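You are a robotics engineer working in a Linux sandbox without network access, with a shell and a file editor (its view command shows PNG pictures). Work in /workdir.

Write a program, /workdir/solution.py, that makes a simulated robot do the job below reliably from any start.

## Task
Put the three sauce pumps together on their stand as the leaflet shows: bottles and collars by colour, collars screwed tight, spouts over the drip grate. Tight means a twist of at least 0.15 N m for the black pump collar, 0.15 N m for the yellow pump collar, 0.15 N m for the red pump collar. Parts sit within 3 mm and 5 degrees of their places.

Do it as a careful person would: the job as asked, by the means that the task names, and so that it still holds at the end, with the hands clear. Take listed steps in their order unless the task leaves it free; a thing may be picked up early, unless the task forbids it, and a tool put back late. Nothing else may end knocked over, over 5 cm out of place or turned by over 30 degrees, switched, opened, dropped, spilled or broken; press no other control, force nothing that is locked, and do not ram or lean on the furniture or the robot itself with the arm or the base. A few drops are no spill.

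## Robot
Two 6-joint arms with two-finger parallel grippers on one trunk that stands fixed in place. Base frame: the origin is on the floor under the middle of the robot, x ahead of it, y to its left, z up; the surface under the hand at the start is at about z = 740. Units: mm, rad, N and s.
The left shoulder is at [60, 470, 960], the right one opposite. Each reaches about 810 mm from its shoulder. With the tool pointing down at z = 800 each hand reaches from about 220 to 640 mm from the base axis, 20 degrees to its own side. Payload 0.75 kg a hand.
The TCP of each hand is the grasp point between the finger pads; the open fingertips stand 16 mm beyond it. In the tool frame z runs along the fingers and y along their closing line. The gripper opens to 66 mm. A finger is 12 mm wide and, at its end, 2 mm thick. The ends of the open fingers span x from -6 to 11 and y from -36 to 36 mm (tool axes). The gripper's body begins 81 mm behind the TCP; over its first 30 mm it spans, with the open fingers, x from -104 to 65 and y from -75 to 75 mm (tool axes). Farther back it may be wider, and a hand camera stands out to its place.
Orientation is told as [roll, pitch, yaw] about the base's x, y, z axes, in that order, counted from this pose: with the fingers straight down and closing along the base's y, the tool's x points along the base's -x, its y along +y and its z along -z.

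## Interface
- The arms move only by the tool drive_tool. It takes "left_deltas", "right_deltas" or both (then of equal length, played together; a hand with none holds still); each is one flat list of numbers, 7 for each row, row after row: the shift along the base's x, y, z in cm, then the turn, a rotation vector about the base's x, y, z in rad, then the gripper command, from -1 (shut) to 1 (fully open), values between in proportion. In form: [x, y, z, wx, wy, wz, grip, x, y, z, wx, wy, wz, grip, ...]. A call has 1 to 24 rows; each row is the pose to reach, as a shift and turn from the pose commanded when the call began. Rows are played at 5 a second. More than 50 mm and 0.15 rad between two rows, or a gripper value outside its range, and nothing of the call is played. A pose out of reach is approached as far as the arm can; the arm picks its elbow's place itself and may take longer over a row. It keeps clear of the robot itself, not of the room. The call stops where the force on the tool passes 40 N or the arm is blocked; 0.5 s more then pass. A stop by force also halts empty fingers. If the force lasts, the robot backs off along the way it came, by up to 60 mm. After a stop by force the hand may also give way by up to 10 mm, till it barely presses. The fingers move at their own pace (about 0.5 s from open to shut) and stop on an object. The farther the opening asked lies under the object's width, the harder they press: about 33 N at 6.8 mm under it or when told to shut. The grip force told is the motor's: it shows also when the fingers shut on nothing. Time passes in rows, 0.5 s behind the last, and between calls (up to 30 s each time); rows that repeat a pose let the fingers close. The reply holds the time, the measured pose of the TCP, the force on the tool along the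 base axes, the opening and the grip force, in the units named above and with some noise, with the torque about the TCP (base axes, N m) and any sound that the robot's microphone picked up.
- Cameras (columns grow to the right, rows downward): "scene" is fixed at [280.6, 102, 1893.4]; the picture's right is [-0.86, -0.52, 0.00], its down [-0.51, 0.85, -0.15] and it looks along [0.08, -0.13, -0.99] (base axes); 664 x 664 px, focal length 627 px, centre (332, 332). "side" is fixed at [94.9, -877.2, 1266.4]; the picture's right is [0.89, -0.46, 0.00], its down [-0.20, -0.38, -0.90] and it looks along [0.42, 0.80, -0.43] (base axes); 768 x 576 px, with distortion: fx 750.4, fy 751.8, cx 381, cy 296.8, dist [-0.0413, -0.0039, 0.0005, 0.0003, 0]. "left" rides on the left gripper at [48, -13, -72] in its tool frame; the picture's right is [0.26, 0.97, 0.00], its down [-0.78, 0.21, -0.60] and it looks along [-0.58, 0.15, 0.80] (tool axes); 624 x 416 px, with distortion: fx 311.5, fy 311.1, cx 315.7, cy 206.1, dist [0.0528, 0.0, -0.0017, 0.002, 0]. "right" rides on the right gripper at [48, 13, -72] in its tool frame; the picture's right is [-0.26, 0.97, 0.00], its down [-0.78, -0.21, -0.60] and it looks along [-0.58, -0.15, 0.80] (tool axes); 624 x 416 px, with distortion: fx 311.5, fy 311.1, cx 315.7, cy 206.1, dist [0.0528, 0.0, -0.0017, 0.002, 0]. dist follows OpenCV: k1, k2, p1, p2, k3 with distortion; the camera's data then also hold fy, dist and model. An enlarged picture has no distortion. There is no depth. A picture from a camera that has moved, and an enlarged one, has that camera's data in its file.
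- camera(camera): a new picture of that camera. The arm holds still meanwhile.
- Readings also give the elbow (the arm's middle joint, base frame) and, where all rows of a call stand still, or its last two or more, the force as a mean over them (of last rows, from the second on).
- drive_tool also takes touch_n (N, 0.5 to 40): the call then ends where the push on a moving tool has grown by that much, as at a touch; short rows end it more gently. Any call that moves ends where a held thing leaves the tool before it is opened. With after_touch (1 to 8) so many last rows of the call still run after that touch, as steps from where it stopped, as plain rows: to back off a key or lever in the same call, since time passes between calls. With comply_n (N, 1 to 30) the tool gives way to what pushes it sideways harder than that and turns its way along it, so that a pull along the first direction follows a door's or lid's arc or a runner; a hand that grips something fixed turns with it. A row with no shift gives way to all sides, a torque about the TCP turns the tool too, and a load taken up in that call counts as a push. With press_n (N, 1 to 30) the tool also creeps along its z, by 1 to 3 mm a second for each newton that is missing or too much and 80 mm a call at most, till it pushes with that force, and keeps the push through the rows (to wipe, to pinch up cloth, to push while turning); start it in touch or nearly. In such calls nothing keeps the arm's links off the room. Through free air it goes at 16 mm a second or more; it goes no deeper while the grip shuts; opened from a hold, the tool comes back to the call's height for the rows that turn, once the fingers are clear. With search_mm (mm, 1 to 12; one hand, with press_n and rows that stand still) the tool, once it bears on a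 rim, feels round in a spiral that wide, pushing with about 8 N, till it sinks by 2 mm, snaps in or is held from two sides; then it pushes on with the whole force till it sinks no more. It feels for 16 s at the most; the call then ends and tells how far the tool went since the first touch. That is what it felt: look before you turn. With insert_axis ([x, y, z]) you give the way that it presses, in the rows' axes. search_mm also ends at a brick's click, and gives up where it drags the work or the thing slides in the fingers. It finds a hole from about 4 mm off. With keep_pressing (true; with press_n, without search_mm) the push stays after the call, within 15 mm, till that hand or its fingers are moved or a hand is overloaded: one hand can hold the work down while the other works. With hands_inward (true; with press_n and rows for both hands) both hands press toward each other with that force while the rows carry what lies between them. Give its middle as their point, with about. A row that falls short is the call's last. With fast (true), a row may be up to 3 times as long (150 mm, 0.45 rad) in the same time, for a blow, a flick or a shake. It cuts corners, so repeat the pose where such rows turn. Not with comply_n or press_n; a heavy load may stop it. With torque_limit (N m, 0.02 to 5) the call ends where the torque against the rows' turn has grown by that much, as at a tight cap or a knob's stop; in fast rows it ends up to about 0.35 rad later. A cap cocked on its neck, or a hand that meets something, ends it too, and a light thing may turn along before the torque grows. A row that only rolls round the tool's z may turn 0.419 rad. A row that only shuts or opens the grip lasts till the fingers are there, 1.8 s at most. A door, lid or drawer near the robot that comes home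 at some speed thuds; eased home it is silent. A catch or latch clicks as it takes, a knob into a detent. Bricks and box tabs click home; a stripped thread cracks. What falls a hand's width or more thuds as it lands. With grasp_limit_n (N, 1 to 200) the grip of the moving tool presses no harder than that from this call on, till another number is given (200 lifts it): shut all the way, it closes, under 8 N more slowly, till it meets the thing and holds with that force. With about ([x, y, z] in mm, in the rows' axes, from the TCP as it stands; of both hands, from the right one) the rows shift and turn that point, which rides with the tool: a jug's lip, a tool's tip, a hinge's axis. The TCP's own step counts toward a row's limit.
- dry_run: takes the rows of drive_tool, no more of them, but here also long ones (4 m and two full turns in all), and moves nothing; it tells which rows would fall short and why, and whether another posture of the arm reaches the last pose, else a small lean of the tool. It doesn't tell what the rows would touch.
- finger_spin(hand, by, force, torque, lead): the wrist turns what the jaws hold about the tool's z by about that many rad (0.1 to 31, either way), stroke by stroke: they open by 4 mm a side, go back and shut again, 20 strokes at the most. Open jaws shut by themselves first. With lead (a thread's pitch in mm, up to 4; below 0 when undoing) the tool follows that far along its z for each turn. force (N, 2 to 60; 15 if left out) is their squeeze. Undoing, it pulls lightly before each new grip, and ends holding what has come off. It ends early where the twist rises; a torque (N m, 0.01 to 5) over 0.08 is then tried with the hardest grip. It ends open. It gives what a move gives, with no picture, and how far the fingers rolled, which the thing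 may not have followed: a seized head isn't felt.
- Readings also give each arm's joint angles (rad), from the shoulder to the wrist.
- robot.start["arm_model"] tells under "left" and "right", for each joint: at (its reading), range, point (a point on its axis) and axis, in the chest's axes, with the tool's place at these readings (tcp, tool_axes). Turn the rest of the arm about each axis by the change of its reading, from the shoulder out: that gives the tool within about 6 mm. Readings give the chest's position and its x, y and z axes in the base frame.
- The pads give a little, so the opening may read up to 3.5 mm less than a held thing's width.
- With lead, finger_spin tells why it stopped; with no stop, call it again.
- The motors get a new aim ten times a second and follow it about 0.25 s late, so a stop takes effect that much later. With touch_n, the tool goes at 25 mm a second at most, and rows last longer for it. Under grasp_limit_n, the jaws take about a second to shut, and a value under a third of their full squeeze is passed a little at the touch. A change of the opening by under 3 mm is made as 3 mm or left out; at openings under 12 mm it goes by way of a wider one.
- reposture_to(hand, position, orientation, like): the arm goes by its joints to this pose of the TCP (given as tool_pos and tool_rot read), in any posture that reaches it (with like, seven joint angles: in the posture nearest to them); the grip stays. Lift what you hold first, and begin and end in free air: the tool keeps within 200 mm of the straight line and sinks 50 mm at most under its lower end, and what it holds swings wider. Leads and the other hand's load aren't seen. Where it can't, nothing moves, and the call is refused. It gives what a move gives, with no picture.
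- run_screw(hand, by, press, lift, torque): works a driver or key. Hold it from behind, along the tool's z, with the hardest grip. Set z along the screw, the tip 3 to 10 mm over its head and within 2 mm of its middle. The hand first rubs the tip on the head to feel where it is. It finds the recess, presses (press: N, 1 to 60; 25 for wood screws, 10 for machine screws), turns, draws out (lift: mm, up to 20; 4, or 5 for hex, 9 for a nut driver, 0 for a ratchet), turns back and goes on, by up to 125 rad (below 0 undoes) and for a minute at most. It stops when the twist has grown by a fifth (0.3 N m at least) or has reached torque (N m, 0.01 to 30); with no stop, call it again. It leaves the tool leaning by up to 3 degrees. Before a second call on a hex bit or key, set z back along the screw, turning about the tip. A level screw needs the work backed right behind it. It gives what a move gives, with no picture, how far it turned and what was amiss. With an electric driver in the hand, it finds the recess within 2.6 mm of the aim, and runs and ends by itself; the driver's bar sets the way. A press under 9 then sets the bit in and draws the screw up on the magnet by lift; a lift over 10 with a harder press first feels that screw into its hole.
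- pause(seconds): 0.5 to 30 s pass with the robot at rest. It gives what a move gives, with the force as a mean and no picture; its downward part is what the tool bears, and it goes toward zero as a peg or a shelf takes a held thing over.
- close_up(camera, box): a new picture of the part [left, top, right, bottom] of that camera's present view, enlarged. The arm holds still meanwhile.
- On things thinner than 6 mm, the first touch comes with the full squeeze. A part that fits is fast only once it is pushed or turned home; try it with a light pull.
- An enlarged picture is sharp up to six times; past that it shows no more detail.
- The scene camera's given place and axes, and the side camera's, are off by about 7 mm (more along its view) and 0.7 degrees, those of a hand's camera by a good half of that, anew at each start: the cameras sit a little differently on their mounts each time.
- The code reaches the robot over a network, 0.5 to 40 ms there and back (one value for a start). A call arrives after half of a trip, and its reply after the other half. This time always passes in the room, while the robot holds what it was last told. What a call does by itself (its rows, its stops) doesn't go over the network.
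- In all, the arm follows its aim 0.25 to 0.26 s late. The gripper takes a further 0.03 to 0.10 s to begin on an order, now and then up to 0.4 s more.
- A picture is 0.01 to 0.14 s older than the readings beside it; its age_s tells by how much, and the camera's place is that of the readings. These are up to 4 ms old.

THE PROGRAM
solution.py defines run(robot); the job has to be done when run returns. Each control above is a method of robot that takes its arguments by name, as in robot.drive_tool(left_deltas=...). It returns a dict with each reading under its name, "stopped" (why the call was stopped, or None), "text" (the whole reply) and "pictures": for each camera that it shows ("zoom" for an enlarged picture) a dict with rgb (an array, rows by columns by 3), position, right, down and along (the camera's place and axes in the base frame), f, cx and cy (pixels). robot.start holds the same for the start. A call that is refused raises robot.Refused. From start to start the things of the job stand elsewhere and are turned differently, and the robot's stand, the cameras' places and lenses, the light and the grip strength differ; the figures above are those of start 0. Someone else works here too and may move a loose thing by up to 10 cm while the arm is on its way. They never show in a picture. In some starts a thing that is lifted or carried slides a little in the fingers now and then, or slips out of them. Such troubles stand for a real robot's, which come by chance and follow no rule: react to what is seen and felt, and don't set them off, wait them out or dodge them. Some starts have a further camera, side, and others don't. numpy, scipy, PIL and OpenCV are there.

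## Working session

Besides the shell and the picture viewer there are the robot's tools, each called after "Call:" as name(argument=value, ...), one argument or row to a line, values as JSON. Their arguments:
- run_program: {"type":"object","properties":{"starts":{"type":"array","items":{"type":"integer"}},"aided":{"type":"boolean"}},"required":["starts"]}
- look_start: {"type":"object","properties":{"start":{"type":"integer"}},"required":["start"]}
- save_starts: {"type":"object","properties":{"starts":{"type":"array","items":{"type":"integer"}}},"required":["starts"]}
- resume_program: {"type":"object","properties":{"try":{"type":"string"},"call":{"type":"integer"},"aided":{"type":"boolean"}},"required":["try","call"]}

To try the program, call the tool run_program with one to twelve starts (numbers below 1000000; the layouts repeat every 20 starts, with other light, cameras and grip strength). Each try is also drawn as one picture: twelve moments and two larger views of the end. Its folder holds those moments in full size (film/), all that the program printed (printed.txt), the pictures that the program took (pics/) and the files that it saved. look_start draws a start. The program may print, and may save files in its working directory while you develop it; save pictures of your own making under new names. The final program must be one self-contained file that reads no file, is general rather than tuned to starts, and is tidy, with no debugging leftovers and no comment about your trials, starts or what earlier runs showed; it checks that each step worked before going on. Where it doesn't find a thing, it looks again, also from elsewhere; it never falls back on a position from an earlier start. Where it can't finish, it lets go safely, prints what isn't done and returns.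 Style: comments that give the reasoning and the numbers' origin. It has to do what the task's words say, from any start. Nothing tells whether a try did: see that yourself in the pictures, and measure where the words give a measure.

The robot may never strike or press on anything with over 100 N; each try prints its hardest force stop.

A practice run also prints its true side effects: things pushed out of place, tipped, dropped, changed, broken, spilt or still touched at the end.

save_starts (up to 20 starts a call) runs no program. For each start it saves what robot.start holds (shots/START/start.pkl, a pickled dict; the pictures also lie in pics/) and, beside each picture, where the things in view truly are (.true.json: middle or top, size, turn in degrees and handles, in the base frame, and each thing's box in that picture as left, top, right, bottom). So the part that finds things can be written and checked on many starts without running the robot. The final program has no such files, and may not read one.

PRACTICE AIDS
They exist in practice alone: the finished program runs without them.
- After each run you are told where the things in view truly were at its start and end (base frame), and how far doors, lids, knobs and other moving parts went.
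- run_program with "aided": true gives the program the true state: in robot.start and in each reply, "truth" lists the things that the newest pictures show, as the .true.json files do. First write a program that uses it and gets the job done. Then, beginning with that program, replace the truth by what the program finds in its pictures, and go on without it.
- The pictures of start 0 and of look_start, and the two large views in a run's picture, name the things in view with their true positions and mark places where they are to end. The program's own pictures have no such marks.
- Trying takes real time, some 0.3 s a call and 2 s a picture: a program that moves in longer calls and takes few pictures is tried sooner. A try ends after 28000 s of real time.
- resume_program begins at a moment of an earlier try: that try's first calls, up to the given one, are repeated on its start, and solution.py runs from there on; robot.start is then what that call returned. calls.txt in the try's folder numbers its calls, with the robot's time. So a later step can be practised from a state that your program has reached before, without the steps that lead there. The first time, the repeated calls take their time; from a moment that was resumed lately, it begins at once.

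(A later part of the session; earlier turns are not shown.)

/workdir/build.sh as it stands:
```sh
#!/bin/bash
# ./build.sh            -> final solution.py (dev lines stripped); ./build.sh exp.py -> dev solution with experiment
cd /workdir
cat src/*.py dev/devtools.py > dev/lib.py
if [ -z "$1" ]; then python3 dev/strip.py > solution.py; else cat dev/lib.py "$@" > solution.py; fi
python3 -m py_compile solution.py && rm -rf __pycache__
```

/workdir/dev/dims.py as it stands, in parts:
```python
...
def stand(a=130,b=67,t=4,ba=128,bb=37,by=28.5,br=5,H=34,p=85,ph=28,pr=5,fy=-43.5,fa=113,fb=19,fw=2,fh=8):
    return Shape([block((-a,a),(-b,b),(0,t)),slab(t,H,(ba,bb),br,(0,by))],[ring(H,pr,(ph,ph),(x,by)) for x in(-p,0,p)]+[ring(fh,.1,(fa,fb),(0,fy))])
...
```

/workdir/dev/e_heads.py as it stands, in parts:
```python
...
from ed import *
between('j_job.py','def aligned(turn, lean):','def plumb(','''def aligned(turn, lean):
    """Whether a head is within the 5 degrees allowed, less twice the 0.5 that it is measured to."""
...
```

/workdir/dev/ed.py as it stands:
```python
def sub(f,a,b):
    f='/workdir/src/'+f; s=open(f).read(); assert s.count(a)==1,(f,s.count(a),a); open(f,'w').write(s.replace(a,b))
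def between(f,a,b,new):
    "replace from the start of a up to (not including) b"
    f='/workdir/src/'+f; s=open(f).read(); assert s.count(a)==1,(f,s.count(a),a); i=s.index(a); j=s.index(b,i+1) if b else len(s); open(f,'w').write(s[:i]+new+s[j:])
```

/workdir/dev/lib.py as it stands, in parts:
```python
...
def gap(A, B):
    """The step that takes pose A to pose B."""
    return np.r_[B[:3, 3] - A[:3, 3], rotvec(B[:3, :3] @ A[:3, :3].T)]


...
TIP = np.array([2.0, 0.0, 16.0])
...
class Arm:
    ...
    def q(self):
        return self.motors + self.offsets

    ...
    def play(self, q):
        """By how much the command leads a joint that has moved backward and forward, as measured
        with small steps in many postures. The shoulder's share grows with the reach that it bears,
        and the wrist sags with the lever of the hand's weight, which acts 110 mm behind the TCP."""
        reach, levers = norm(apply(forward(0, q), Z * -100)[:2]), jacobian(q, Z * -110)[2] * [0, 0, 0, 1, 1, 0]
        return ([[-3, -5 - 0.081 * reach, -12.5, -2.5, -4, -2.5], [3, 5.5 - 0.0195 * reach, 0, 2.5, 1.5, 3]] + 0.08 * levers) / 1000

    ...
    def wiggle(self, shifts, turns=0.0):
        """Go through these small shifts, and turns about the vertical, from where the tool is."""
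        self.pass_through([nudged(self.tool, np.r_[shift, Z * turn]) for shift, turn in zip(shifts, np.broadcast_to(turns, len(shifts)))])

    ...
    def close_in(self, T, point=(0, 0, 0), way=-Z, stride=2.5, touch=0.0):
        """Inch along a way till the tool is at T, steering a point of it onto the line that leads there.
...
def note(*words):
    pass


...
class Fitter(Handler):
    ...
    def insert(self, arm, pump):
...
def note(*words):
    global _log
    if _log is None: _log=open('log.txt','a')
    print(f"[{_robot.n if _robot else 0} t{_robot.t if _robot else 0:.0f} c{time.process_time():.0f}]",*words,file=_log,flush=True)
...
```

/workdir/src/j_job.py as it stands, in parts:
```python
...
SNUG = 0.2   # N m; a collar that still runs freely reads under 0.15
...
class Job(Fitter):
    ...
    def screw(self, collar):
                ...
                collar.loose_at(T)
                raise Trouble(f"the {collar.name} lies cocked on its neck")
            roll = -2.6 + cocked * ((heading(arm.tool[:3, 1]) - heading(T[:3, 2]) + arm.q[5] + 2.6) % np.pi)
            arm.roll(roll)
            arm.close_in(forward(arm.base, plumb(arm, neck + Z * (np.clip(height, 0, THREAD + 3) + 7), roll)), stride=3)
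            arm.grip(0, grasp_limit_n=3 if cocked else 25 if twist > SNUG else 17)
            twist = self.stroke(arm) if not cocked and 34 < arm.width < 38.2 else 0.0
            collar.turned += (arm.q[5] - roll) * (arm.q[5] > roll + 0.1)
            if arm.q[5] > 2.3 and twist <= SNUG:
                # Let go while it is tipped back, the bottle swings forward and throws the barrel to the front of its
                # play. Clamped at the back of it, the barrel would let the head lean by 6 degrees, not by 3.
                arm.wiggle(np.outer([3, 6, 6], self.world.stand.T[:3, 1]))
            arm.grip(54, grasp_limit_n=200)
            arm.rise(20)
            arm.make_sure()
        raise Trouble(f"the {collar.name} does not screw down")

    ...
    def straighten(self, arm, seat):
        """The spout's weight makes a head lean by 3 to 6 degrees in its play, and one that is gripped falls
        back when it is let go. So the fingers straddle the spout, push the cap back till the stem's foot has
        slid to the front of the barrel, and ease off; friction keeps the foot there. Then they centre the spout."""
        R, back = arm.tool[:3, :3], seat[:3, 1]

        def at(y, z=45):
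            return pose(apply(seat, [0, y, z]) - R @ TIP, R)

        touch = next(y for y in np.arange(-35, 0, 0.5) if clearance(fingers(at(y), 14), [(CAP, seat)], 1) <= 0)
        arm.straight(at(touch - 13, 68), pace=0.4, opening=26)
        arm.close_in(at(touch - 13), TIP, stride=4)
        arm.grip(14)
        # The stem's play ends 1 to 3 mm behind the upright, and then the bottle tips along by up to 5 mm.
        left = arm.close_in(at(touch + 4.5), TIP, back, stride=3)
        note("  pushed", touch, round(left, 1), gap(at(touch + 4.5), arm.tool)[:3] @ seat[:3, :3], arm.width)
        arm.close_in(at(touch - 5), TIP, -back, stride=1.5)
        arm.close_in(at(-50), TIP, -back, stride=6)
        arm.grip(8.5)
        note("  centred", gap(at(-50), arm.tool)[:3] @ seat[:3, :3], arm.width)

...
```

```bash
cd /workdir; cat src/g_planning.py; cat dev/j2.py dev/t10.py dev/resume.txt
```

```text
# ---------------------------------------------------------------------------
# Choosing grasps, viewpoints and ways that keep clear of everything
# ---------------------------------------------------------------------------

APPROACH = 45.0  # the straight way in to a grasp and out of it

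# Ways to look at a point: the distance as a multiple of the best one, the angle from the vertical, the
# bearing and the camera's roll. The point is put 0.3 rad above the picture's middle, clear of the fingers.
VIEWS = np.array([(far, lean, rz(bearing) @ ry(-lean) @ -Z, pose(R=rz(bearing) @ ry(-lean) @ frame(-Z, -Y) @ rz(roll) @ rx(-0.3)))
                  for far, lean, bearing, roll
                  in itertools.product((1, 1.25, 1.6, 2.1), np.arange(0.1, 1.4, 0.16), np.arange(0, 6.2, 0.26), (-0.7, 0, 0.7))],
                 [("far", float), ("lean", float), ("sight", float, 3), ("camera", float, (4, 4))])


@dataclasses.dataclass
class Plan:
    arm: Arm
    thing: Thing
    entry: np.ndarray   # the tool's pose in the thing's frame as the fingers go in,
    grasp: np.ndarray   # and once they have closed
    width: float
    opening: float      # on the way in
    target: np.ndarray  # the thing's pose at the end
    cost: float


def sample(costs, count):
    """The indices of so many of the finite costs: most of the cheapest, and ever fewer of the dearer."""
    order = np.argsort(costs)[:np.isfinite(costs).sum()]
    return order if len(order) <= count else order[np.unique(np.int_(np.linspace(0, 1, count) ** 2 * (len(order) - 1)))]


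class Planner:
    def __init__(self, world, arms):
        self.world, self.arms = world, arms
        self.mishaps = 0  # in the present step,
        self.detours = 0  # and how often a part has been laid down anew in it

    def whim(self, *features):
        """After mishaps, a smooth random cost over the options, so that the next try goes otherwise."""
        setbacks = self.mishaps + max(self.detours - 1, 0)
        chance, features = np.random.default_rng([self.mishaps, setbacks]), np.concatenate(features, -1)
        return 0.2 * min(setbacks, 4) * (1 + np.sin(features @ chance.normal(0, 2, features.shape[-1]) + chance.uniform(0, 2 * np.pi)))

    def other(self, arm):
        return next(a for a in self.arms.values() if a is not arm)

    def obstacles(self, *but):
        return [*self.world.shapes(*but), (TRUNK, np.eye(4))]

    def hand_fits(self, arm, tool, opening, obstacles, care=1.0):
        """With full care the fingers come no nearer than 1 mm, and the rest of the arm, which nothing
        watches, no nearer than 8 mm. With half of it the fingers may graze."""
        forearm, near = links(arm.base, posture(arm.base, tool))[0], 3 * care - 2
        return (clearance(fingers(tool, opening), obstacles, near) >= near
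                and clearance([(PALM, tool), (ARM_TUBE, forearm)], obstacles, 8 * care) >= 8 * care)

    def effort(self, arm, tools, widths, obstacles, lift=APPROACH, care=1.0):
        """What it costs to have the hand about these widths at these poses: strain, tilt, and a closing
        line that is not level. It is infinite where the hand does not fit, or the arm could not draw back and lift."""
        q = posture(arm.base, tools)
        cost = (strain(q, 0.16 * care - 0.04) + 0.5 * np.arccos(np.clip(-tools[..., 2, 2], -1, 1)) ** 2 + 3 * np.abs(tools[..., 2, 1])
                + self.whim(tools[..., :3, 2], tools[..., :3, 1] / 2))
        good = np.isfinite(cost)
        for others in backed(tools, APPROACH), shifted(tools, Z * lift):
            p = posture(arm.base, others[good])
            good[good] = workable(p, 0.16 * care - 0.08) & (np.abs(p - q[good]).max(-1) < 1.3 - 0.4 * care)
        good[good] = may_fit(tools[good], np.broadcast_to(widths, good.shape)[good] + 4.5, obstacles, 3 * care - 2)
        return np.where(good, cost, np.inf)

    def opening_for(self, arm, thing, T, tool, grasp, width, spread, care):
        """The widest opening at which the hand gets in to a thing that lies at T; None if there is none,
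        or if the closing fingers, or the thing as they turn it, would meet something else."""
        around, own = self.obstacles(thing), [(thing.kind.body, T)]
        lying = clearance([(thing.shape, T)], around, 0)
        if self.hand_fits(arm, tool, width, around, care) and clearance([(thing.shape, tool @ inverse(grasp))], around, 0) > lying - 2:
            for spare in 10, 7, 1.5 + 3 * care:
                opening = min(spread + 2 * spare, OPEN)
                if all(self.hand_fits(arm, backed(tool, back), opening, around + own, care) for back in (0, 12, 28, APPROACH)):
                    return opening
        return None

    def room_at(self, arm, thing, target, grasp, width, care):
        """Whether the hand can set the thing down there, open and draw back."""
        around, tool = self.obstacles(thing), target @ grasp
        return all(self.hand_fits(arm, T, min(width + (4.5 if thing.kind in LONG else 8), OPEN), around, care)
                   for T in (tool, backed(tool, 20), backed(tool, APPROACH), shifted(tool, Z * APPROACH)))

    def ways_in(self, kind, T, daring):
        """Grasps of a thing that lies at T: the tool's poses on the way in, and in the thing's frame once the
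        fingers have closed, the width then and the spread before, and the costs. Daring adds the odd grips,
        and draws random variants: pointed between the steps, up to 3 mm off the middle of the pads, and up
        to 60 degrees askew, so that the closing fingers (14 mm wide) turn the thing."""
        grasps, widths, costs = kind.grasps(daring)
        if not daring:
            return T @ grasps, grasps, widths, widths, costs
        chance = np.random.default_rng([self.mishaps, self.detours])
        some = chance.integers(len(grasps), size=min(60 * len(grasps), 60000))
        lean, aside, twist = chance.uniform(-1, 1, (3, len(some))) * [[0.09], [3], [rad(60)]]
        twist *= chance.random(len(some)) < 0.6
        grasps = backed(grasps[some], -12)
        grasps[:, :3, :3] = grasps[:, :3, :3] @ Rotation.from_rotvec(np.outer(lean, Y)).as_matrix()
        grasps = shifted(grasps, grasps[:, :3, 0] * aside[:, None])
        tools = T @ grasps
        tools[:, :3, :3] = Rotation.from_rotvec(np.outer(twist, Z)).as_matrix() @ tools[:, :3, :3]
        spreads = (widths[some] + 14 * np.abs(np.sin(twist))) / np.cos(twist)
        costs = np.where(spreads < OPEN - 8, costs[some] + 2 * np.abs(twist) + np.abs(aside) / 6, np.inf)
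        return backed(tools, 12), backed(grasps, 12), widths[some], spreads, costs

    def plan(self, thing, targets, lift=APPROACH, extra=0.0, start=None, daring=False, care=1.0):
        """The cheapest way to take a thing and bring it to one of these poses from lift above; extra
        is a cost for each of them. None if there is no way."""
        start, around = thing.T if start is None else start, self.obstacles(thing)
        tools, grasps, widths, spreads, own = self.ways_in(thing.kind, start, daring)
        options, extra = [], np.broadcast_to(extra, len(targets))
        targets, extra = targets[np.isfinite(extra)], extra[np.isfinite(extra)]
        for arm in self.arms.values():
            picks = self.effort(arm, tools, spreads, around, care=care) + own + self.whim(grasps[:, :3, 3] / 30)
            chosen = sample(picks, 150000 // (len(targets) + 1))
            costs = picks[chosen, None] + self.effort(arm, targets @ grasps[chosen, None], widths[chosen, None], around, lift) + extra
            options += [(row[k], arm, g, k) for g, row in zip(chosen, costs) for k in np.argsort(row)[:6] if row[k] < np.inf]
        openings, best, checks = {}, None, 0
        for cost, arm, g, k in sorted(options, key=lambda option: option[0]):
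            if (best and cost > best.cost) or checks > (150 if best else 600):
                break
            if (arm, g) not in openings:
                openings[arm, g] = self.opening_for(arm, thing, start, tools[g], grasps[g], widths[g], spreads[g], care)
                checks += 1
            if (opening := openings[arm, g]) is None:
                continue
            cost += 0.12 * (min(spreads[g] + 20, OPEN) - opening)
            if not best or cost < best.cost:
                checks += 1
                if self.room_at(arm, thing, targets[k], grasps[g], widths[g], 1.0):
                    best = Plan(arm, thing, inverse(start) @ tools[g], grasps[g], widths[g], opening, targets[k], cost)
        return best

    def best_target(self, arm, targets, lift, extra=0.0):
        """Which of these poses the hand best brings its load to as it is held; None if it can to none."""
        for care in 1.0, 0.5:
            costs = self.effort(arm, targets @ arm.grasp, arm.width, self.obstacles(arm.load), lift, care) + extra
            for k in sample(costs, 200):
                if self.room_at(arm, arm.load, targets[k], arm.grasp, arm.width, care):
                    return targets[k]
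        return None

    def stops(self, thing, rests, keep_out=()):
        """Poses in which a thing can be left on the table or the plain board, and their costs: it needs 20 mm of
        room all round and is best off with 45, and near is better than far. Room is read off a map with cells of 5 mm."""
        world = self.world
        corner, size = world.front @ pose([*BARE[0], 0]), np.ptp(BARE, axis=0)
        free = np.pad(np.ones(np.int_(size / 5) - 2, np.uint8), 1)
        for shape, T in [*world.shapes(thing), *keep_out]:
            for hull in shape.hulls:
                outline = cv2.convexHull(np.int32(apply(inverse(corner) @ T, hull.points)[:, 1::-1] / 5).copy())
                cv2.drawContours(free, [outline], 0, 0, 1 if shape is BOARD.shape else cv2.FILLED)
        places = apply(corner, block(np.arange(0, size[0], 25), np.arange(0, size[1], 25), [2]))
        places = places[world.in_sight(places)]
        if world.board.T is not None:
            places[:, 2] += 8 * (BOARD.shape.distance(apply(inverse(world.board.T), places)) < 0)
        lies = np.array([levelled(thing.kind, T) for up in rests for T in resting(thing.kind, up, (0, 0), rad(10 if thing.shape.radius > 100 else 20), True)])
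        poses = np.concatenate([shifted(lies, place - Z * TABLE) for place in places])
        local = inverse(corner) @ poses
        points = thing.shape.skin[::len(thing.shape.skin) // 60] @ local[:, :2, :3].transpose(0, 2, 1) + local[:, None, :2, 3]
        i, j = np.clip(np.int_(points / 5), 0, np.subtract(free.shape, 1)).T
        room = 5 * cv2.distanceTransform(free, cv2.DIST_L2, 3)[i, j].min(0)
        costs = np.where(room < 20, np.inf, np.maximum(45 - room, 0) / 25 + norm(poses[:, :3, 3] - thing.middle, axis=1) / 1000)
        # Those that both hands can reach are few, and get a sample of their own.
        shared = np.all([norm((poses[:, :3, 3] - arm.base)[:, :2], axis=1) < 680 for arm in self.arms.values()], 0)
        ranks = costs + self.whim(poses[:, :2, 3] / 100)
        chosen = np.union1d(sample(ranks, 900), sample(np.where(shared, ranks, np.inf), 900))
        if not len(chosen):
            raise Trouble(f"there is no room to set the {thing.name} down")
        return poses[chosen], costs[chosen]

    def plan_by_table(self, thing, targets, lift, keep_out=()):
        """A way to set a thing down on the table so that it can then be brought to one of the targets,
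        with as little daring as it takes. Failing that, or with no targets, so that it is easy to take."""
        kind, around = thing.kind, self.obstacles(thing)
        stops, costs = self.stops(thing, kind.rests[:kind.flat], keep_out)
        grasps, widths, own = kind.grasps()
        easy, onward = np.full((2, len(stops)), np.inf)
        for arm in self.arms.values():
            ends = own if targets is None else own + self.effort(arm, targets @ grasps[:, None], widths[:, None], around, lift).min(1)
            for least, bases in (easy, own), (onward, ends):
                some = sample(bases, 200)
                picks = self.effort(arm, shifted(stops, Z * -2)[:, None] @ grasps[some], widths[some], around) + bases[some]
                np.minimum(least, picks.min(1, initial=np.inf), out=least)
        ventures = dict(), dict(daring=True), dict(daring=True, care=0.5)
        # How a round thing is turned about its axis makes no other stop.
        weights = [50 * bool(kind.symmetry), 50 * bool(kind.symmetry), 50, 1]
        for venture in ventures:
            fallback = None
            for _ in range(5):
                plan = self.plan(thing, stops, extra=costs + onward, **venture)
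                if plan is None:
                    break
                start = shifted(plan.target, Z * -2)
                if targets is None or self.plan(thing, targets, lift, start=start):
                    return plan
                fallback = fallback or (self.plan(thing, targets, lift, start=start, care=0.5) and plan)
                onward[np.abs((stops - plan.target) * weights).max((1, 2)) < 40] = np.inf
            if fallback:
                return fallback
        # Else elsewhere; a thing that is upside down is best laid on its side, from where it can be stood up.
        costs += easy - stops[:, 2, 2] + 2 * (norm((stops - thing.T)[:, :2, 3], axis=1) < 60)
        return next(filter(None, (self.plan(thing, stops, extra=costs, **venture) for venture in ventures)), None)

    def direct(self, part, targets, lift):
        """A way to bring a part as it lies; with half the margins once it has been laid down for that."""
        return self.plan(part, targets, lift) or (self.plan(part, targets, lift, care=0.5) if self.detours else None)

    def hindrance(self, thing, keep_out):
        """The nearest loose part without which a hand could take a thing."""
        others = [part for part in self.world.parts if part is not thing and part.T is not None and not part.fitted]
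        for other in sorted(others, key=lambda part: norm(part.middle - thing.middle) - part.shape.radius)[:3]:
            with supposing(other, None):
                helps = self.plan_by_table(thing, None, 0, keep_out)
            if helps and self.plan_by_table(other, None, 0, keep_out):
                return other
        raise Trouble(f"no hand can take the {thing.name} as it lies")

    def viewpoint(self, arm, marks, distance, slant, across=None, unlike=(), but=None, steep=False):
        """A posture from which the hand's camera sees most of these points, and its cost: from about
        this distance and angle from the vertical, and 45 degrees or more from the directions unlike.
        With across it is at right angles to that direction if it can be, and beside the other arm.
        A steep one is as near to the vertical as the views come."""
        point, other = marks.mean(0), self.other(arm).body()
        loads, beside = [a.load for a in self.arms.values()], other * (across is not None)
        obstacles, screens = self.obstacles(*loads), self.world.shapes(*loads, but) + other[:4]
        far, lean, sights = VIEWS["far"], VIEWS["lean"], VIEWS["sight"]
        tools = shifted(VIEWS["camera"], point - sights * distance * far[:, None]) @ inverse(arm.mount)
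        q = posture(arm.base, tools)
        costs = strain(q) + 1.5 * far + 1.5 * np.abs(lean - slant) + 0.25 * np.abs(q - arm.q).max(1) + self.whim(sights)
        costs += sum(17 * np.maximum(sights @ direction - 0.7, 0) for direction in unlike)
        costs[steep & (lean > lean.min())] = np.inf
        if across is not None:
            costs += 2.5 * (sights @ across) ** 2
        best = None, np.inf
        for k in np.argsort(np.nan_to_num(costs, nan=np.inf))[:700]:
            if not costs[k] < best[1]:
                break
            cost = costs[k] + 5 * hidden(marks, (tools[k] @ arm.mount)[:3, 3], screens).mean()
            if cost < best[1] and clearance(arm.body(q[k]), obstacles, 25) >= 25 and clearance(arm.body(q[k]), beside, 60) >= 60:
                best = q[k], cost
        return best

    def route(self, arm, q, obstacles):
        """Corners of a clear way to a posture: straight if it can be, else lifted by the shoulder,
        else folded in between. It keeps 20 mm from everything, or failing that, as much as it can."""
        ends, tight = [arm.q, q], []
        margins = [clearance(arm.body(end), obstacles, 20) for end in ends]
        for rank, (level, fold) in enumerate([*itertools.product((0, 800, 860, 920, 980), [0]), *itertools.product((0, 860, 980), (0.5, 1))]):
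            lows = [min(lowest(shape, T) for shape, T in arm.body(end)[1:]) for end in ends]
            first, last = (end - np.eye(6)[1] * min(max(level - low, 0) / norm(forward(0, end)[:2, 3]), 0.8) for end, low in zip(ends, lows))
            corners = [first, *[end + fold * (parked(arm.hand) - end) * [0, 1, 1, 0, 0, 0] for end in (first, last) if fold], last, q]
            path = along([arm.q, *corners])
            way = np.cumsum(norm(np.diff([forward(0, p)[:3, 3] for p in path], axis=0, prepend=[forward(0, arm.q)[:3, 3]]), axis=1))
            # Near its ends the way cannot be wider than they are.
            needed = np.minimum(20, np.minimum(margins[0] + 0.2 * way, margins[1] + 0.2 * (way[-1] - way)) - 2)
            gaps = np.array([clearance(arm.body(p), obstacles, least) for p, least in zip(path, needed)])
            if np.all(gaps >= needed):
                return corners
            if gaps.min() > min(*margins, 8) - 4:
                tight.append(((needed - gaps).sum() + rank, corners))
        return min(tight, key=lambda option: option[0])[1] if tight else None

    def travel(self, arm, q):
        """Go to a posture, after parking the other arm if it is in the way."""
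        other = self.other(arm)
        corners = self.route(arm, q, self.obstacles(arm.load))
        if corners is None:
            raise NoWay(f"no clear way for the {arm.hand} arm")
        if any(clearance(arm.body(p), other.body(), 35, 0) < 35 for p in along([arm.q, *corners])):
            if other.load:
                corners = self.route(arm, q, self.obstacles(arm.load, other.load) + other.body())
            else:
                self.park(other)
        if corners is None:
            raise NoWay(f"no way for the {arm.hand} arm past the other")
        arm.make_sure()
        arm.follow(corners)

    def park(self, *arms):
        """Where no way is clear by the model, the arm is lifted first."""
        moves = {}
        for arm in arms:
            if np.abs(arm.q - parked(arm.hand)).max() > 0.1:
                corners = self.route(arm, parked(arm.hand), self.obstacles(arm.load) + self.other(arm).body())
                moves[arm] = corners or [arm.q - np.eye(6)[1] * 0.4, parked(arm.hand)]
        if moves:
            follow_together(moves)


def along(corners):
    """Joint vectors between these corners, so close that no part of the hand moves more than 25 mm."""
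    reach = np.array([650, 650, 500, 220, 220, 120])
    return [q for a, b in zip(corners, corners[1:]) for q in np.linspace(a, b, 2 + int(norm((b - a) * reach) / 25))[1:]]
import glob
def run(robot):
    run_,call=open('/workdir/dev/resume.txt').read().split()[:2]
    f=sorted(glob.glob(f'/workdir/runs/{run_}/state/{int(call):04d}_*.pkl'))[0]
    job,e=begin(robot,f); A=job.arms; name=f.split('_')[-1][:-4]
    try:
        if name in('prepare',): job.persist(job.take_stock)
        if name in('prepare','stock'): job.persist(job.place_stand)
        for _ in range(2):
            for kind,pump in job.open_steps():
                job.persist(job.fit_part,kind,pump); checkpoint(job,f'{kind.name}-{pump}')
            job.persist(job.review)
            if not job.open_steps(): break
    except Trouble as t: note('GIVEUP',t)
    job.leave(); note('END',[(k.name,p) for k,p in job.open_steps()]); verdict(job)
from off import *
lib.note=lambda *a:print(*a); lib.show=lambda *a:None
run='053_start108'
job,_=state(run,1604)
(P,),shapes,world=unshow(f'/workdir/runs/{run}/show/1604_spout.pkl')
job.scene.picture=lambda *a:P
def drive(self,c,opening=None,**o):
    self.rows(c); self.motors=c[-1]-self.lag; self.opening=self.opening if opening is None else opening; self.width=self.opening or getattr(self,'want',25)
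    self.reply={self.hand+'_wrist_force':[0,0,0],self.hand+'_torque':[0,0,next(TW)],'stopped':None,'t':0}
TW=itertools.repeat(0.05)
Arm.drive=drive; Arm.make_sure=lambda s:None
def together(m):
    for a,c in m.items(): a.motors=c[-1]-a.offsets
lib.follow_together=together
job.pictures_of=lambda *a:[]; job.locate=lambda part,*a:(part.T,0.5)
h=job.world.fitted(HEAD,'yellow')
try: job.aim_spout(h)
except Trouble as t: print(t)
job.review(); print(job.open_steps())
for a in job.arms.values(): a.want=37
c=job.world.fitted(COLLAR,'yellow'); c.turned=0
TW=itertools.chain([.05]*45,[.22]*40,itertools.repeat(.35))
job.screw(c); print(c.done,c.turned)
043_start5 1015
```

```bash
cd /workdir; cat > dev/e_a.py <<'EOF'
import sys; sys.path.insert(0,'/workdir/dev')
from ed import *
sub('j_job.py','''            if arm.q[5] > 2.3 and twist <= SNUG:
                # Let go while it is tipped back, the bottle swings forward and throws the barrel to the front of its
                # play. Clamped at the back of it, the barrel would let the head lean by 6 degrees, not by 3.
                arm.wiggle(np.outer([3, 6, 6], self.world.stand.T[:3, 1]))
''','')
sub('j_job.py','''        left = arm.close_in(at(touch + 4.5), TIP, back, stride=3)
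        note("  pushed", touch, round(left, 1), gap(''','''        arm.close_in(at(touch + 4.5), TIP, back, stride=3)
        note("  pushed", touch, gap(''')
EOF
python3 dev/e_a.py; echo "058_start150 1379" > dev/resume.txt; ./build.sh dev/j2.py; cd dev; timeout 300 python3 t10.py 2>&1 | tail -30
```

```text
   turn False -1.3 0.05 [0.01] 37 False
   turn False 0.0 0.05 [0.01] 37 False
   turn False 1.3 0.05 [0.01] 37 False
   turn False 2.6 0.05 [0.01] 37 False
check collar 0.5 [ 0.  0. -0.  0. -0.  0.]
   turn False -1.3 0.05 [0.01] 37 False
   turn False 0.0 0.05 [0.01] 37 False
   turn False 1.3 0.05 [0.01] 37 False
   turn False 2.6 0.05 [0.01] 37 False
check collar 0.5 [ 0.  0. -0.  0. -0.  0.]
   turn False -1.3 0.05 [0.01] 37 False
   turn False 0.0 0.05 [0.01] 37 False
   turn False 1.3 0.05 [0.01] 37 False
   turn False 2.6 0.05 [0.01] 37 False
check collar 0.5 [ 0.  0. -0.  0. -0.  0.]
   turn False -1.3 0.22 [0.01] 37 False
   turn True -1.2 0.22 [0.01] 37 False
   turn True -1.1 0.22 [0.01] 37 False
   turn True -1.0 0.22 [0.01] 37 False
check collar 0.5 [ 0.  0. -0.  0. -0.  0.]
   turn False -1.3 0.22 [0.01] 37 False
   turn True -1.2 0.22 [0.01] 37 False
   turn True -1.1 0.22 [0.01] 37 False
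   turn True -1.0 0.22 [0.01] 37 False
check collar 0.5 [ 0.  0. -0.  0. -0.  0.]
   turn False -1.3 0.22 [0.01] 37 False
   turn True -1.2 0.22 [0.01] 37 False
   turn True -1.1 0.35 [0.01] 37 False
check collar 0.5 [ 0.  0. -0.  0. -0.  0.]
True 20.30054193137504
```

```bash
cd /workdir; cat src/f_world.py; cat dev/off.py
```

```text
# ---------------------------------------------------------------------------
# What lies where, as the scene camera shows it
# ---------------------------------------------------------------------------

# Rectangles of the table (lowest and highest x, y). A thing is first sought on the side on which
# it is laid out, or near where it was last seen, and then everywhere.
EVERYWHERE = np.array([[220.0, -600.0], [860.0, 640.0]])
MIDDLE, LEFT, RIGHT = np.array([[[340, -140], [640, 200]], [[270, 60], [830, 580]], [[240, -520], [800, 40]]], float)
BARE = np.array([[20.0, -585.0], [520.0, 640.0]])  # where things may be set down, from the middle of the table's front edge
FLOOR = Shape([block((-200, 1), (-900, 900), (-1, 0))])  # what shows beyond the table's front edge


class Thing:
    def __init__(self, kind, tint, zone):
        self.kind, self.shape, self.zone = kind, kind.shape, zone
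        self.colour = tint if kind in (BOTTLE, COLLAR) else None  # the pump that it is made for
        self.tint = "dull" if (kind, tint) == (COLLAR, "black") else tint
        self.name = f"{tint} {kind.name}" if self.colour else kind.name
        self.T = None       # its pose; None while it is not found
        self.lost = False   # its pose is in doubt, and kept only to steer clear of
        self.guesses = []   # other poses that the picture would allow
        self.score = 0.0    # how well the scene camera's picture fits; 0 if the pose is not from there
        self.pump = None    # the colour of the pump that it is part of
        self.fitted = False
        self.done = False   # a fitted collar is yet to be screwed down, and a head to be turned
        self.turned = 0.0   # by how much it has been screwed

    @property
    def middle(self):
        return apply(self.T, self.shape.middle)

    def lose(self):
        """It is to be sought anew, first within the 10 cm or so that it may have been moved."""
        self.zone = np.clip(self.middle[:2] + [[-130], [130]], *EVERYWHERE)
        self.lost, self.fitted, self.done = True, False, False

    def loose_at(self, T):
        self.T, self.guesses, self.score, self.fitted, self.done = T, [T], 0.0, False, False


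def levelled(kind, T):
    """A lying round thing's turn about its own axis is chosen so that its x is level."""
    level = np.cross(Z, T[:3, 2])
    return T if kind.symmetry or norm(level) < 0.3 else pose(T[:3, 3], frame(T[:3, 2], level))


@contextlib.contextmanager
def supposing(thing, T):
    """For planning: as if a thing lay at T, or with None, were gone."""
    real, thing.T = thing.T, T
    try:
        yield
    finally:
        thing.T = real


class World:
    def __init__(self, scene, leaflet):
        self.scene = scene
        self.leaflet, self.stand = Thing(LEAFLET, "any", None), Thing(STAND, "any", MIDDLE)
        self.rack, self.board = Thing(RACK, "wood", RIGHT), Thing(BOARD, "wood", LEFT)
        self.leaflet.T = leaflet
        self.parts = [Thing(GUTTER, "black", LEFT), Thing(GRATE, "grey", LEFT),
                      *[Thing(kind, colour, LEFT) for kind in (BOTTLE, COLLAR) for colour in POCKETS],
                      *[Thing(kind, tint, RIGHT) for kind, tint in ((BARREL, "grey"), (HEAD, "any"), (SPRING, "any")) for _ in POCKETS]]
        self.things = [self.leaflet, self.stand, self.rack, self.board, *self.parts]
        self.view = None   # the table as the last survey showed it,
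        self.stood = None  # and the stand's pose then
        self.front = None  # a pose on the table's front edge, with x onto the table
        self.doubted = []  # kinds and places at which a close look has not found them

    def shapes(self, *but):
        return [(thing.shape, thing.T) for thing in self.things if thing.T is not None and thing not in but]

    def fitted(self, kind, pump=None):
        return next((part for part in self.parts if part.fitted and part.kind is kind and part.pump == pump), None)

    def seat(self, kind, pump):
        return self.stand.T @ pose([*POCKETS.get(pump, (0, GUTTER_Y)), kind.seat])

    def doubts(self, kind, point):
        return sum(each is kind and norm((place - point)[:2]) < 12 for each, place in self.doubted)

    def in_sight(self, point):
        surveyed = np.all((point[..., :2] > EVERYWHERE[0] + 25) & (point[..., :2] < EVERYWHERE[1] - 25), -1)
        return surveyed & self.scene.whole.inside(self.scene.whole.pixels(point), 45)

    def in_rack(self, T):
        """Whether a thing stands in one of the rack's holes, which go down to its board."""
        if self.rack.T is None or abs(T[2, 2]) < 0.98:
            return False
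        holes = apply(self.rack.T, [(x, y, 0) for x, *_ in _rails for y in (-85, 0, 85)])
        return norm((holes - T[:3, 3])[:, :2], axis=1).min() < 9

    def rested(self, thing, T, eye):
        """One picture does not tell the height: T slid along the line of sight to the lowest
        place where the thing is clear of the table and of what is fixed on it."""
        ray = apply(T, thing.shape.middle) - eye
        ray = ray / ray[2]
        T = shifted(T, ray * (TABLE - lowest(thing.shape, T)))
        if thing not in self.parts:
            return T
        if thing.kind in (BARREL, HEAD, SPRING) and self.in_rack(T):
            return shifted(T, ray * 8)
        fixed = self.shapes(self.leaflet, *[part for part in self.parts if not part.fitted])
        for lift in range(0, 170, 2):
            there = shifted(T, ray * lift)
            depth = -clearance([(thing.shape, there)], fixed, 0)
            # What cuts a little into a wall lies beside it, not on top of it.
            if depth < 1.2 or (depth < 4 and any(clearance([(thing.shape, shifted(there, 3 * way))], fixed, 0) > -1.2
                                                 for way in (X, Y, -X, -Y))):
                return there
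        return T

    def judged(self, view, thing, T):
        """How well a pose explains the picture's edges and colours; 0.35 and more is good."""
        part = view.around(apply(T, thing.shape.middle), thing.shape.radius + 8)
        off_colour = 1 - part.tinted(thing.tint, part.pixels(apply(T, thing.shape.core))).mean()
        if thing not in self.parts:  # what lies on a board covers up to half of it
            off_colour = max(2 * off_colour - 1, 0)
        return part.evidence(thing.shape, T, self.shapes(thing)) - 0.4 * off_colour

    def refined(self, view, thing, T):
        tilt = 0.001 if thing not in self.parts else 0.02 if thing.shape.radius > 100 else 0.18
        spread = freedom([2.5, 2.5, 0.01], [tilt, tilt, min(4 / thing.shape.radius, 0.6)])
        return self.rested(thing, fit(thing.shape, self.rested(thing, T, view.eye), [view], spread, self.shapes(thing)), view.eye)

    def find_front(self, view):
        """The table's front edge: the first straight line before the boards with a step in colour along
        most of its length. (The joints of the floor's tiles make stronger ones farther out.)"""
        boards = np.array([thing.T[:3, 3] for thing in (self.board, self.rack)])
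        turns = heading(boards[0] - boards[1]) - np.pi / 2 + np.arange(-0.15, 0.15, 0.005)
        lines = np.array([[pose(boards.mean(0) - rz(a) @ X * out, rz(a)) for a in turns] for out in range(170, 260, 2)])
        sides = block((-2.5, 2.5), np.arange(-440, 440, 10), [0]).reshape(2, -1, 3)
        u, v = np.clip(view.pixels([apply(T, sides) for T in np.concatenate(lines)]), 0, view.size - 1).astype(int).T
        colours = np.log(view.rgb[v, u] + 25.0)
        steps = np.percentile(norm(colours[:, 0] - colours[:, 1], axis=-1), 30, axis=0).reshape(len(lines), -1)
        first = np.argmax(steps.max(1) > min(0.17, steps.max() / 2))
        self.front = np.concatenate(lines[first:first + 4])[steps[first:first + 4].argmax()]

    def account(self, views):
        """Tell the views which edges belong to what has been found, or to the floor."""
        for view in views:
            view.known = self.shapes(self.leaflet, *self.parts)
            view.covered = self.shapes(self.stand, self.rack, self.board) + [(FLOOR, self.front)] * (self.front is not None) + view.blockers

    def spots(self, view, thing, zone, rests):
        """The likeliest places in a rectangle, best first."""
        counts = np.ceil((zone[1] - zone[0]) / (300 if thing.shape.radius > 60 else 200)).astype(int)
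        cell, found = (zone[1] - zone[0]) / counts, []
        for index in np.ndindex(*counts):
            found += spot(view, thing.kind, thing.tint, rests, zone[0] + cell * np.add(index, 0.5), cell.max() / 2, 6)
        return [T for _, T in sorted(found, key=lambda f: -f[0])]

    def fresh(self, view, thing, poses):
        """Those of the poses that are not on a thing found, a place doubted twice, or one just given."""
        places = []
        for T in poses:
            middle, core = apply(T, thing.shape.middle), apply(T, thing.shape.core)
            if thing not in self.parts and any(norm(middle - other[:3, 3]) < 150 for _, other in self.shapes(thing, self.leaflet, *self.parts)):
                continue
            if self.doubts(thing.kind, middle) < 2 and all(norm((middle - place)[:2]) > 12 for place in places):
                beneath = view.on_plane(view.pixels(core), Z * (TABLE - 20))
                if hidden(beneath, view.eye, view.covered).mean() < 0.3:
                    places.append(middle)
                    yield T

    def find(self, views, things, zone, rests, enough):
        """Give these like things the best places in the zone, one after the other."""
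        fine, rough = views[0], views[int(things[0].shape.radius > 60)]
        self.account(views)
        spots = self.spots(rough, things[0], zone, rests)
        for thing in things:
            kind = thing.kind
            guesses = [self.refined(fine, thing, T) for T in itertools.islice(self.fresh(fine, thing, spots), 3)]
            scores = [self.judged(fine, thing, T) for T in guesses]
            if max(scores, default=0) < 0.6 * enough:
                return
            guesses, scores = [guesses[np.argmax(scores)]], [max(scores)]
            if thing in self.parts:
                # The place is sure sooner than the way it lies, so the other ways are tried there.
                ways = spot(rough, kind, thing.tint, [*kind.rests, *kind.odd_rests * int(scores[0] < 0.55)],
                            apply(guesses[0], kind.shape.middle)[:2], min(0.6 * kind.shape.radius + 4, 36), 1)
                guesses += [self.refined(fine, thing, T) for _, T in sorted(ways, key=lambda f: -f[0])[:5]]
                scores += [self.judged(fine, thing, T) for T in guesses[1:]]
            if max(scores) < enough:
                return
            thing.score, thing.guesses = max(scores), [guesses[k] for k in np.argsort(scores)[::-1] if scores[k] > 0.6 * max(scores)]
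            thing.T = levelled(kind, thing.guesses[0])
            if self.front is None and self.board.T is not None and self.rack.T is not None:
                self.find_front(views[1])
            self.account(views)

    def seek(self, views, things):
        for everywhere, odd, enough in ((False, False, 0.3), (False, True, 0.25), (True, False, 0.3), (True, True, 0.2)):
            for _, group in itertools.groupby(things, lambda thing: (thing.kind, thing.tint)):
                lost = [thing for thing in group if thing.T is None]
                if lost:
                    zones, kind = np.vstack([thing.zone for thing in lost]), lost[0].kind
                    self.find(views, lost, EVERYWHERE if everywhere else np.array([zones.min(0), zones.max(0)]),
                              [*kind.rests, *kind.odd_rests * odd], enough if kind.odd_rests else 0.2)

    def low_middle(self, thing):
        """A wrong way of lying makes the scene camera put a thing too high; this is halfway down from there."""
        eye = self.scene.whole.eye
        return thing.middle - (eye - thing.middle) / (eye - thing.middle)[2] * (lowest(thing.shape, thing.T) - TABLE) / 2

    def identify(self, thing, pictures, others):
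        """How well, and in which pose, a loose thing fits close pictures from different sides. Besides
        the scene camera's guesses, all its ways of lying are tried in each picture. Lying flat on
        its support is the favoured explanation; any other must explain a seventh more."""
        kind, shape, fits = thing.kind, thing.shape, []
        starts = [(T, self.scene.whole.eye) for T in thing.guesses]
        for picture in pictures:
            place = picture.on_plane(picture.pixels(self.low_middle(thing)), Z * (TABLE + shape.half.min() + 5))[:2]
            view = from_above([picture], place - shape.radius - 80, place + shape.radius + 80, 2.0 if shape.radius < 60 else 1.0)
            ways = sorted(spot(view, kind, "any", [*kind.rests, *kind.odd_rests], place, 20 + min(shape.radius / 2, 20), 1), key=lambda way: -way[0])
            starts += [(self.rested(thing, T, picture.eye), picture.eye) for _, T in ways[:5]]
        for guess, eye in starts:
            # A guess is least sure along the line of sight that it comes from.
            loose = looseness(kind, guess, 0, 4 if shape.radius > 100 else 6, 0.3)
            loose[:3, :3] = frame(apply(guess, shape.middle) - eye, X) * [3.5, 3.5, 6]
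            flat = freedom([3.5, 3.5, 1.5], [0.003, 0.003, min(5 / shape.radius, 0.3)])
            for spread, favour in [(loose, 0.87), (flat, 1.0)][:1 + (np.abs(guess[2, :3]).max() > 0.999)]:
                score, T = matched(kind, guess, pictures, spread, others)
                fits.append((favour * score, T, spread, favour))
        twins = [part.middle for part in self.parts if part.fitted and part.kind is kind]
        fits = [(f[0] * all(norm(apply(f[1], shape.middle) - twin) > 12 for twin in twins), *f[1:]) for f in fits]
        # The best few are fitted once more, with the edges that show in their new poses.
        for _, guess, spread, favour in sorted((f for f in fits if f[0] > 0), key=lambda f: -f[0])[:4]:
            score, T = matched(kind, guess, pictures, spread * 0.6, others)
            fits.append((favour * score, T, spread, favour))
        note("  identify", np.sort([f[0] for f in fits])[::-1][:8])
        return max(fits, key=lambda f: f[0])[:2]

    def tie(self, thing, T):
        """The shift that puts a pose, as a hand's camera found it, where the scene camera last showed
        the thing, and at rest; and how well it fits there."""
        spread = freedom([3, 3, 0.01], 0.001)
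        there = self.rested(thing, fit(thing.shape, T, [self.view], spread, self.shapes(thing)), self.view.eye)
        return apply(there, thing.shape.middle) - apply(T, thing.shape.middle), self.judged(self.view, thing, there)

    def survey(self, pictures, but=()):
        """Check that each thing is where it was, and seek those that are not."""
        views = [from_above(pictures, EVERYWHERE[0] - 30, EVERYWHERE[1] + 30, scale) for scale in (2.0, 1.0)]
        self.view = views[0]
        loose = [thing for thing in (self.rack, self.board, *self.parts) if not thing.fitted and thing not in but]
        for thing in loose:
            if thing.T is not None and thing.score and self.judged(views[0], thing, thing.guesses[0]) < 0.7 * thing.score:
                thing.lose()
        for thing in self.things:
            thing.T, thing.lost = None if thing.lost else thing.T, False
        self.follow_stand(views)
        self.seek(views, loose)
        self.view.known, self.view.covered = [], []

    def follow_stand(self, views):
        """What is fitted goes along with it. It fits with 0.7 where it is, but with up to 0.4 one pocket off."""
        stand, riders = self.stand, {part: part.T for part in self.parts if part.fitted}
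        T = None if stand.T is None else self.refined(views[0], stand, stand.T)
        score = 0.0 if T is None else self.judged(views[0], stand, T)
        if score < 0.5:
            for thing in (stand, *riders):
                thing.T = None
            self.seek(views, [stand])
            if score < 0.25 or (stand.T is not None and stand.score > score):
                T = stand.T
        # Seen between the bottles, its place is less sure than it was; 2 mm count as no change.
        stand.T = self.stood if T is None or (riders and norm(gap(self.stood, T) * [1, 1, 1, 0, 0, 130]) < 2) else T
        for part, before in riders.items():
            part.T = stand.T @ inverse(self.stood) @ before
        self.stood = stand.T
        if T is None:
            raise Trouble("the stand is not in sight")
import sys,glob; sys.path.insert(0,'/workdir/dev')
from lib import *
import lib
lib.note=lambda *a:None
def state(run,call):
    fs=sorted(glob.glob(f'/workdir/runs/{run}/state/*.pkl')); f=[f for f in fs if int(os.path.basename(f)[:4])<=call][-1]
    job,e=restore(None,f); job.truth=pickle.load(open(f,'rb'))['truth']; return job,e
def topview(job,extra=(),name='/workdir/pics/a.png',lo=(150,-650),hi=(900,700),s=1.0):
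    im=np.full((int((hi[0]-lo[0])*s),int((hi[1]-lo[1])*s),3),255,np.uint8)
    for k,(sh,T) in enumerate([*job.world.shapes(),*extra]):
        for h in sh.hulls:
            p=apply(T,h.points); px=np.int32(np.c_[hi[1]-p[:,1],hi[0]-p[:,0]]*s)
            cv2.polylines(im,[cv2.convexHull(px)],True,(0,0,0) if k<len(job.world.shapes()) else (0,0,255))
    cv2.imwrite(name,im)
LAYOUTS=[f'050_start{40+k}' for k in range(10)]+[f'049_start{30+k}' for k in range(10)]
def truthname(t): return {'stand':'sauce stand','gutter':'drip gutter','grate':'drip grate','bottle':f'{t.colour} sauce bottle','collar':f'{t.colour} pump collar'}.get(t.kind.name,'pump '+t.kind.name)
def compare(job,truth):
    out=[]
    w=job.world; off=None
    for t in [w.stand,*w.parts]:
        c=[i for i in truth if i['name']==truthname(t)]
        if t.T is None: out.append((t.name,'lost')); continue
        if not c: continue
        i=min(c,key=lambda i:norm(np.subtract(i['centre'],t.middle)[:2])); d=np.subtract(i['centre'],t.middle); tilt=np.degrees(angle(t.T[:3,2],Z))
        if t.kind is SPRING: tilt=min(tilt,180-tilt); i=dict(i,tilt=min(i['tilt'],180-i['tilt']))
        if norm(d[:2])>22 or abs(d[2])>7 or abs(tilt-i['tilt'])>14: out.append((t.name,np.round(d).tolist(),round(tilt),i['tilt'],round(float(t.score),2)))
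    return out
LOOKS=[f'051_start{k}' for k in (60,61,62,65,67,69,73,74,75,77)]
def unpack(p):
    b,f,c,T,bl=p; return Picture(cv2.imdecode(b,1),f,c,T.copy(),[(ALLSHAPES[i],M) for i,M in bl])
def looks(run):
    job,_=state(run,999); d=pickle.load(open(f'/workdir/runs/{run}/looks.pkl','rb')); return job,d
def tile(ims,cols,size=(312,208),name='/workdir/pics/a.png'):
    ims=[cv2.resize(i if i.ndim==3 else np.dstack([i]*3),size,interpolation=cv2.INTER_AREA) for i in ims]
    while len(ims)%cols: ims.append(0*ims[0])
    cv2.imwrite(name,np.vstack([np.hstack(ims[k:k+cols]) for k in range(0,len(ims),cols)])[:,:,::-1])
```

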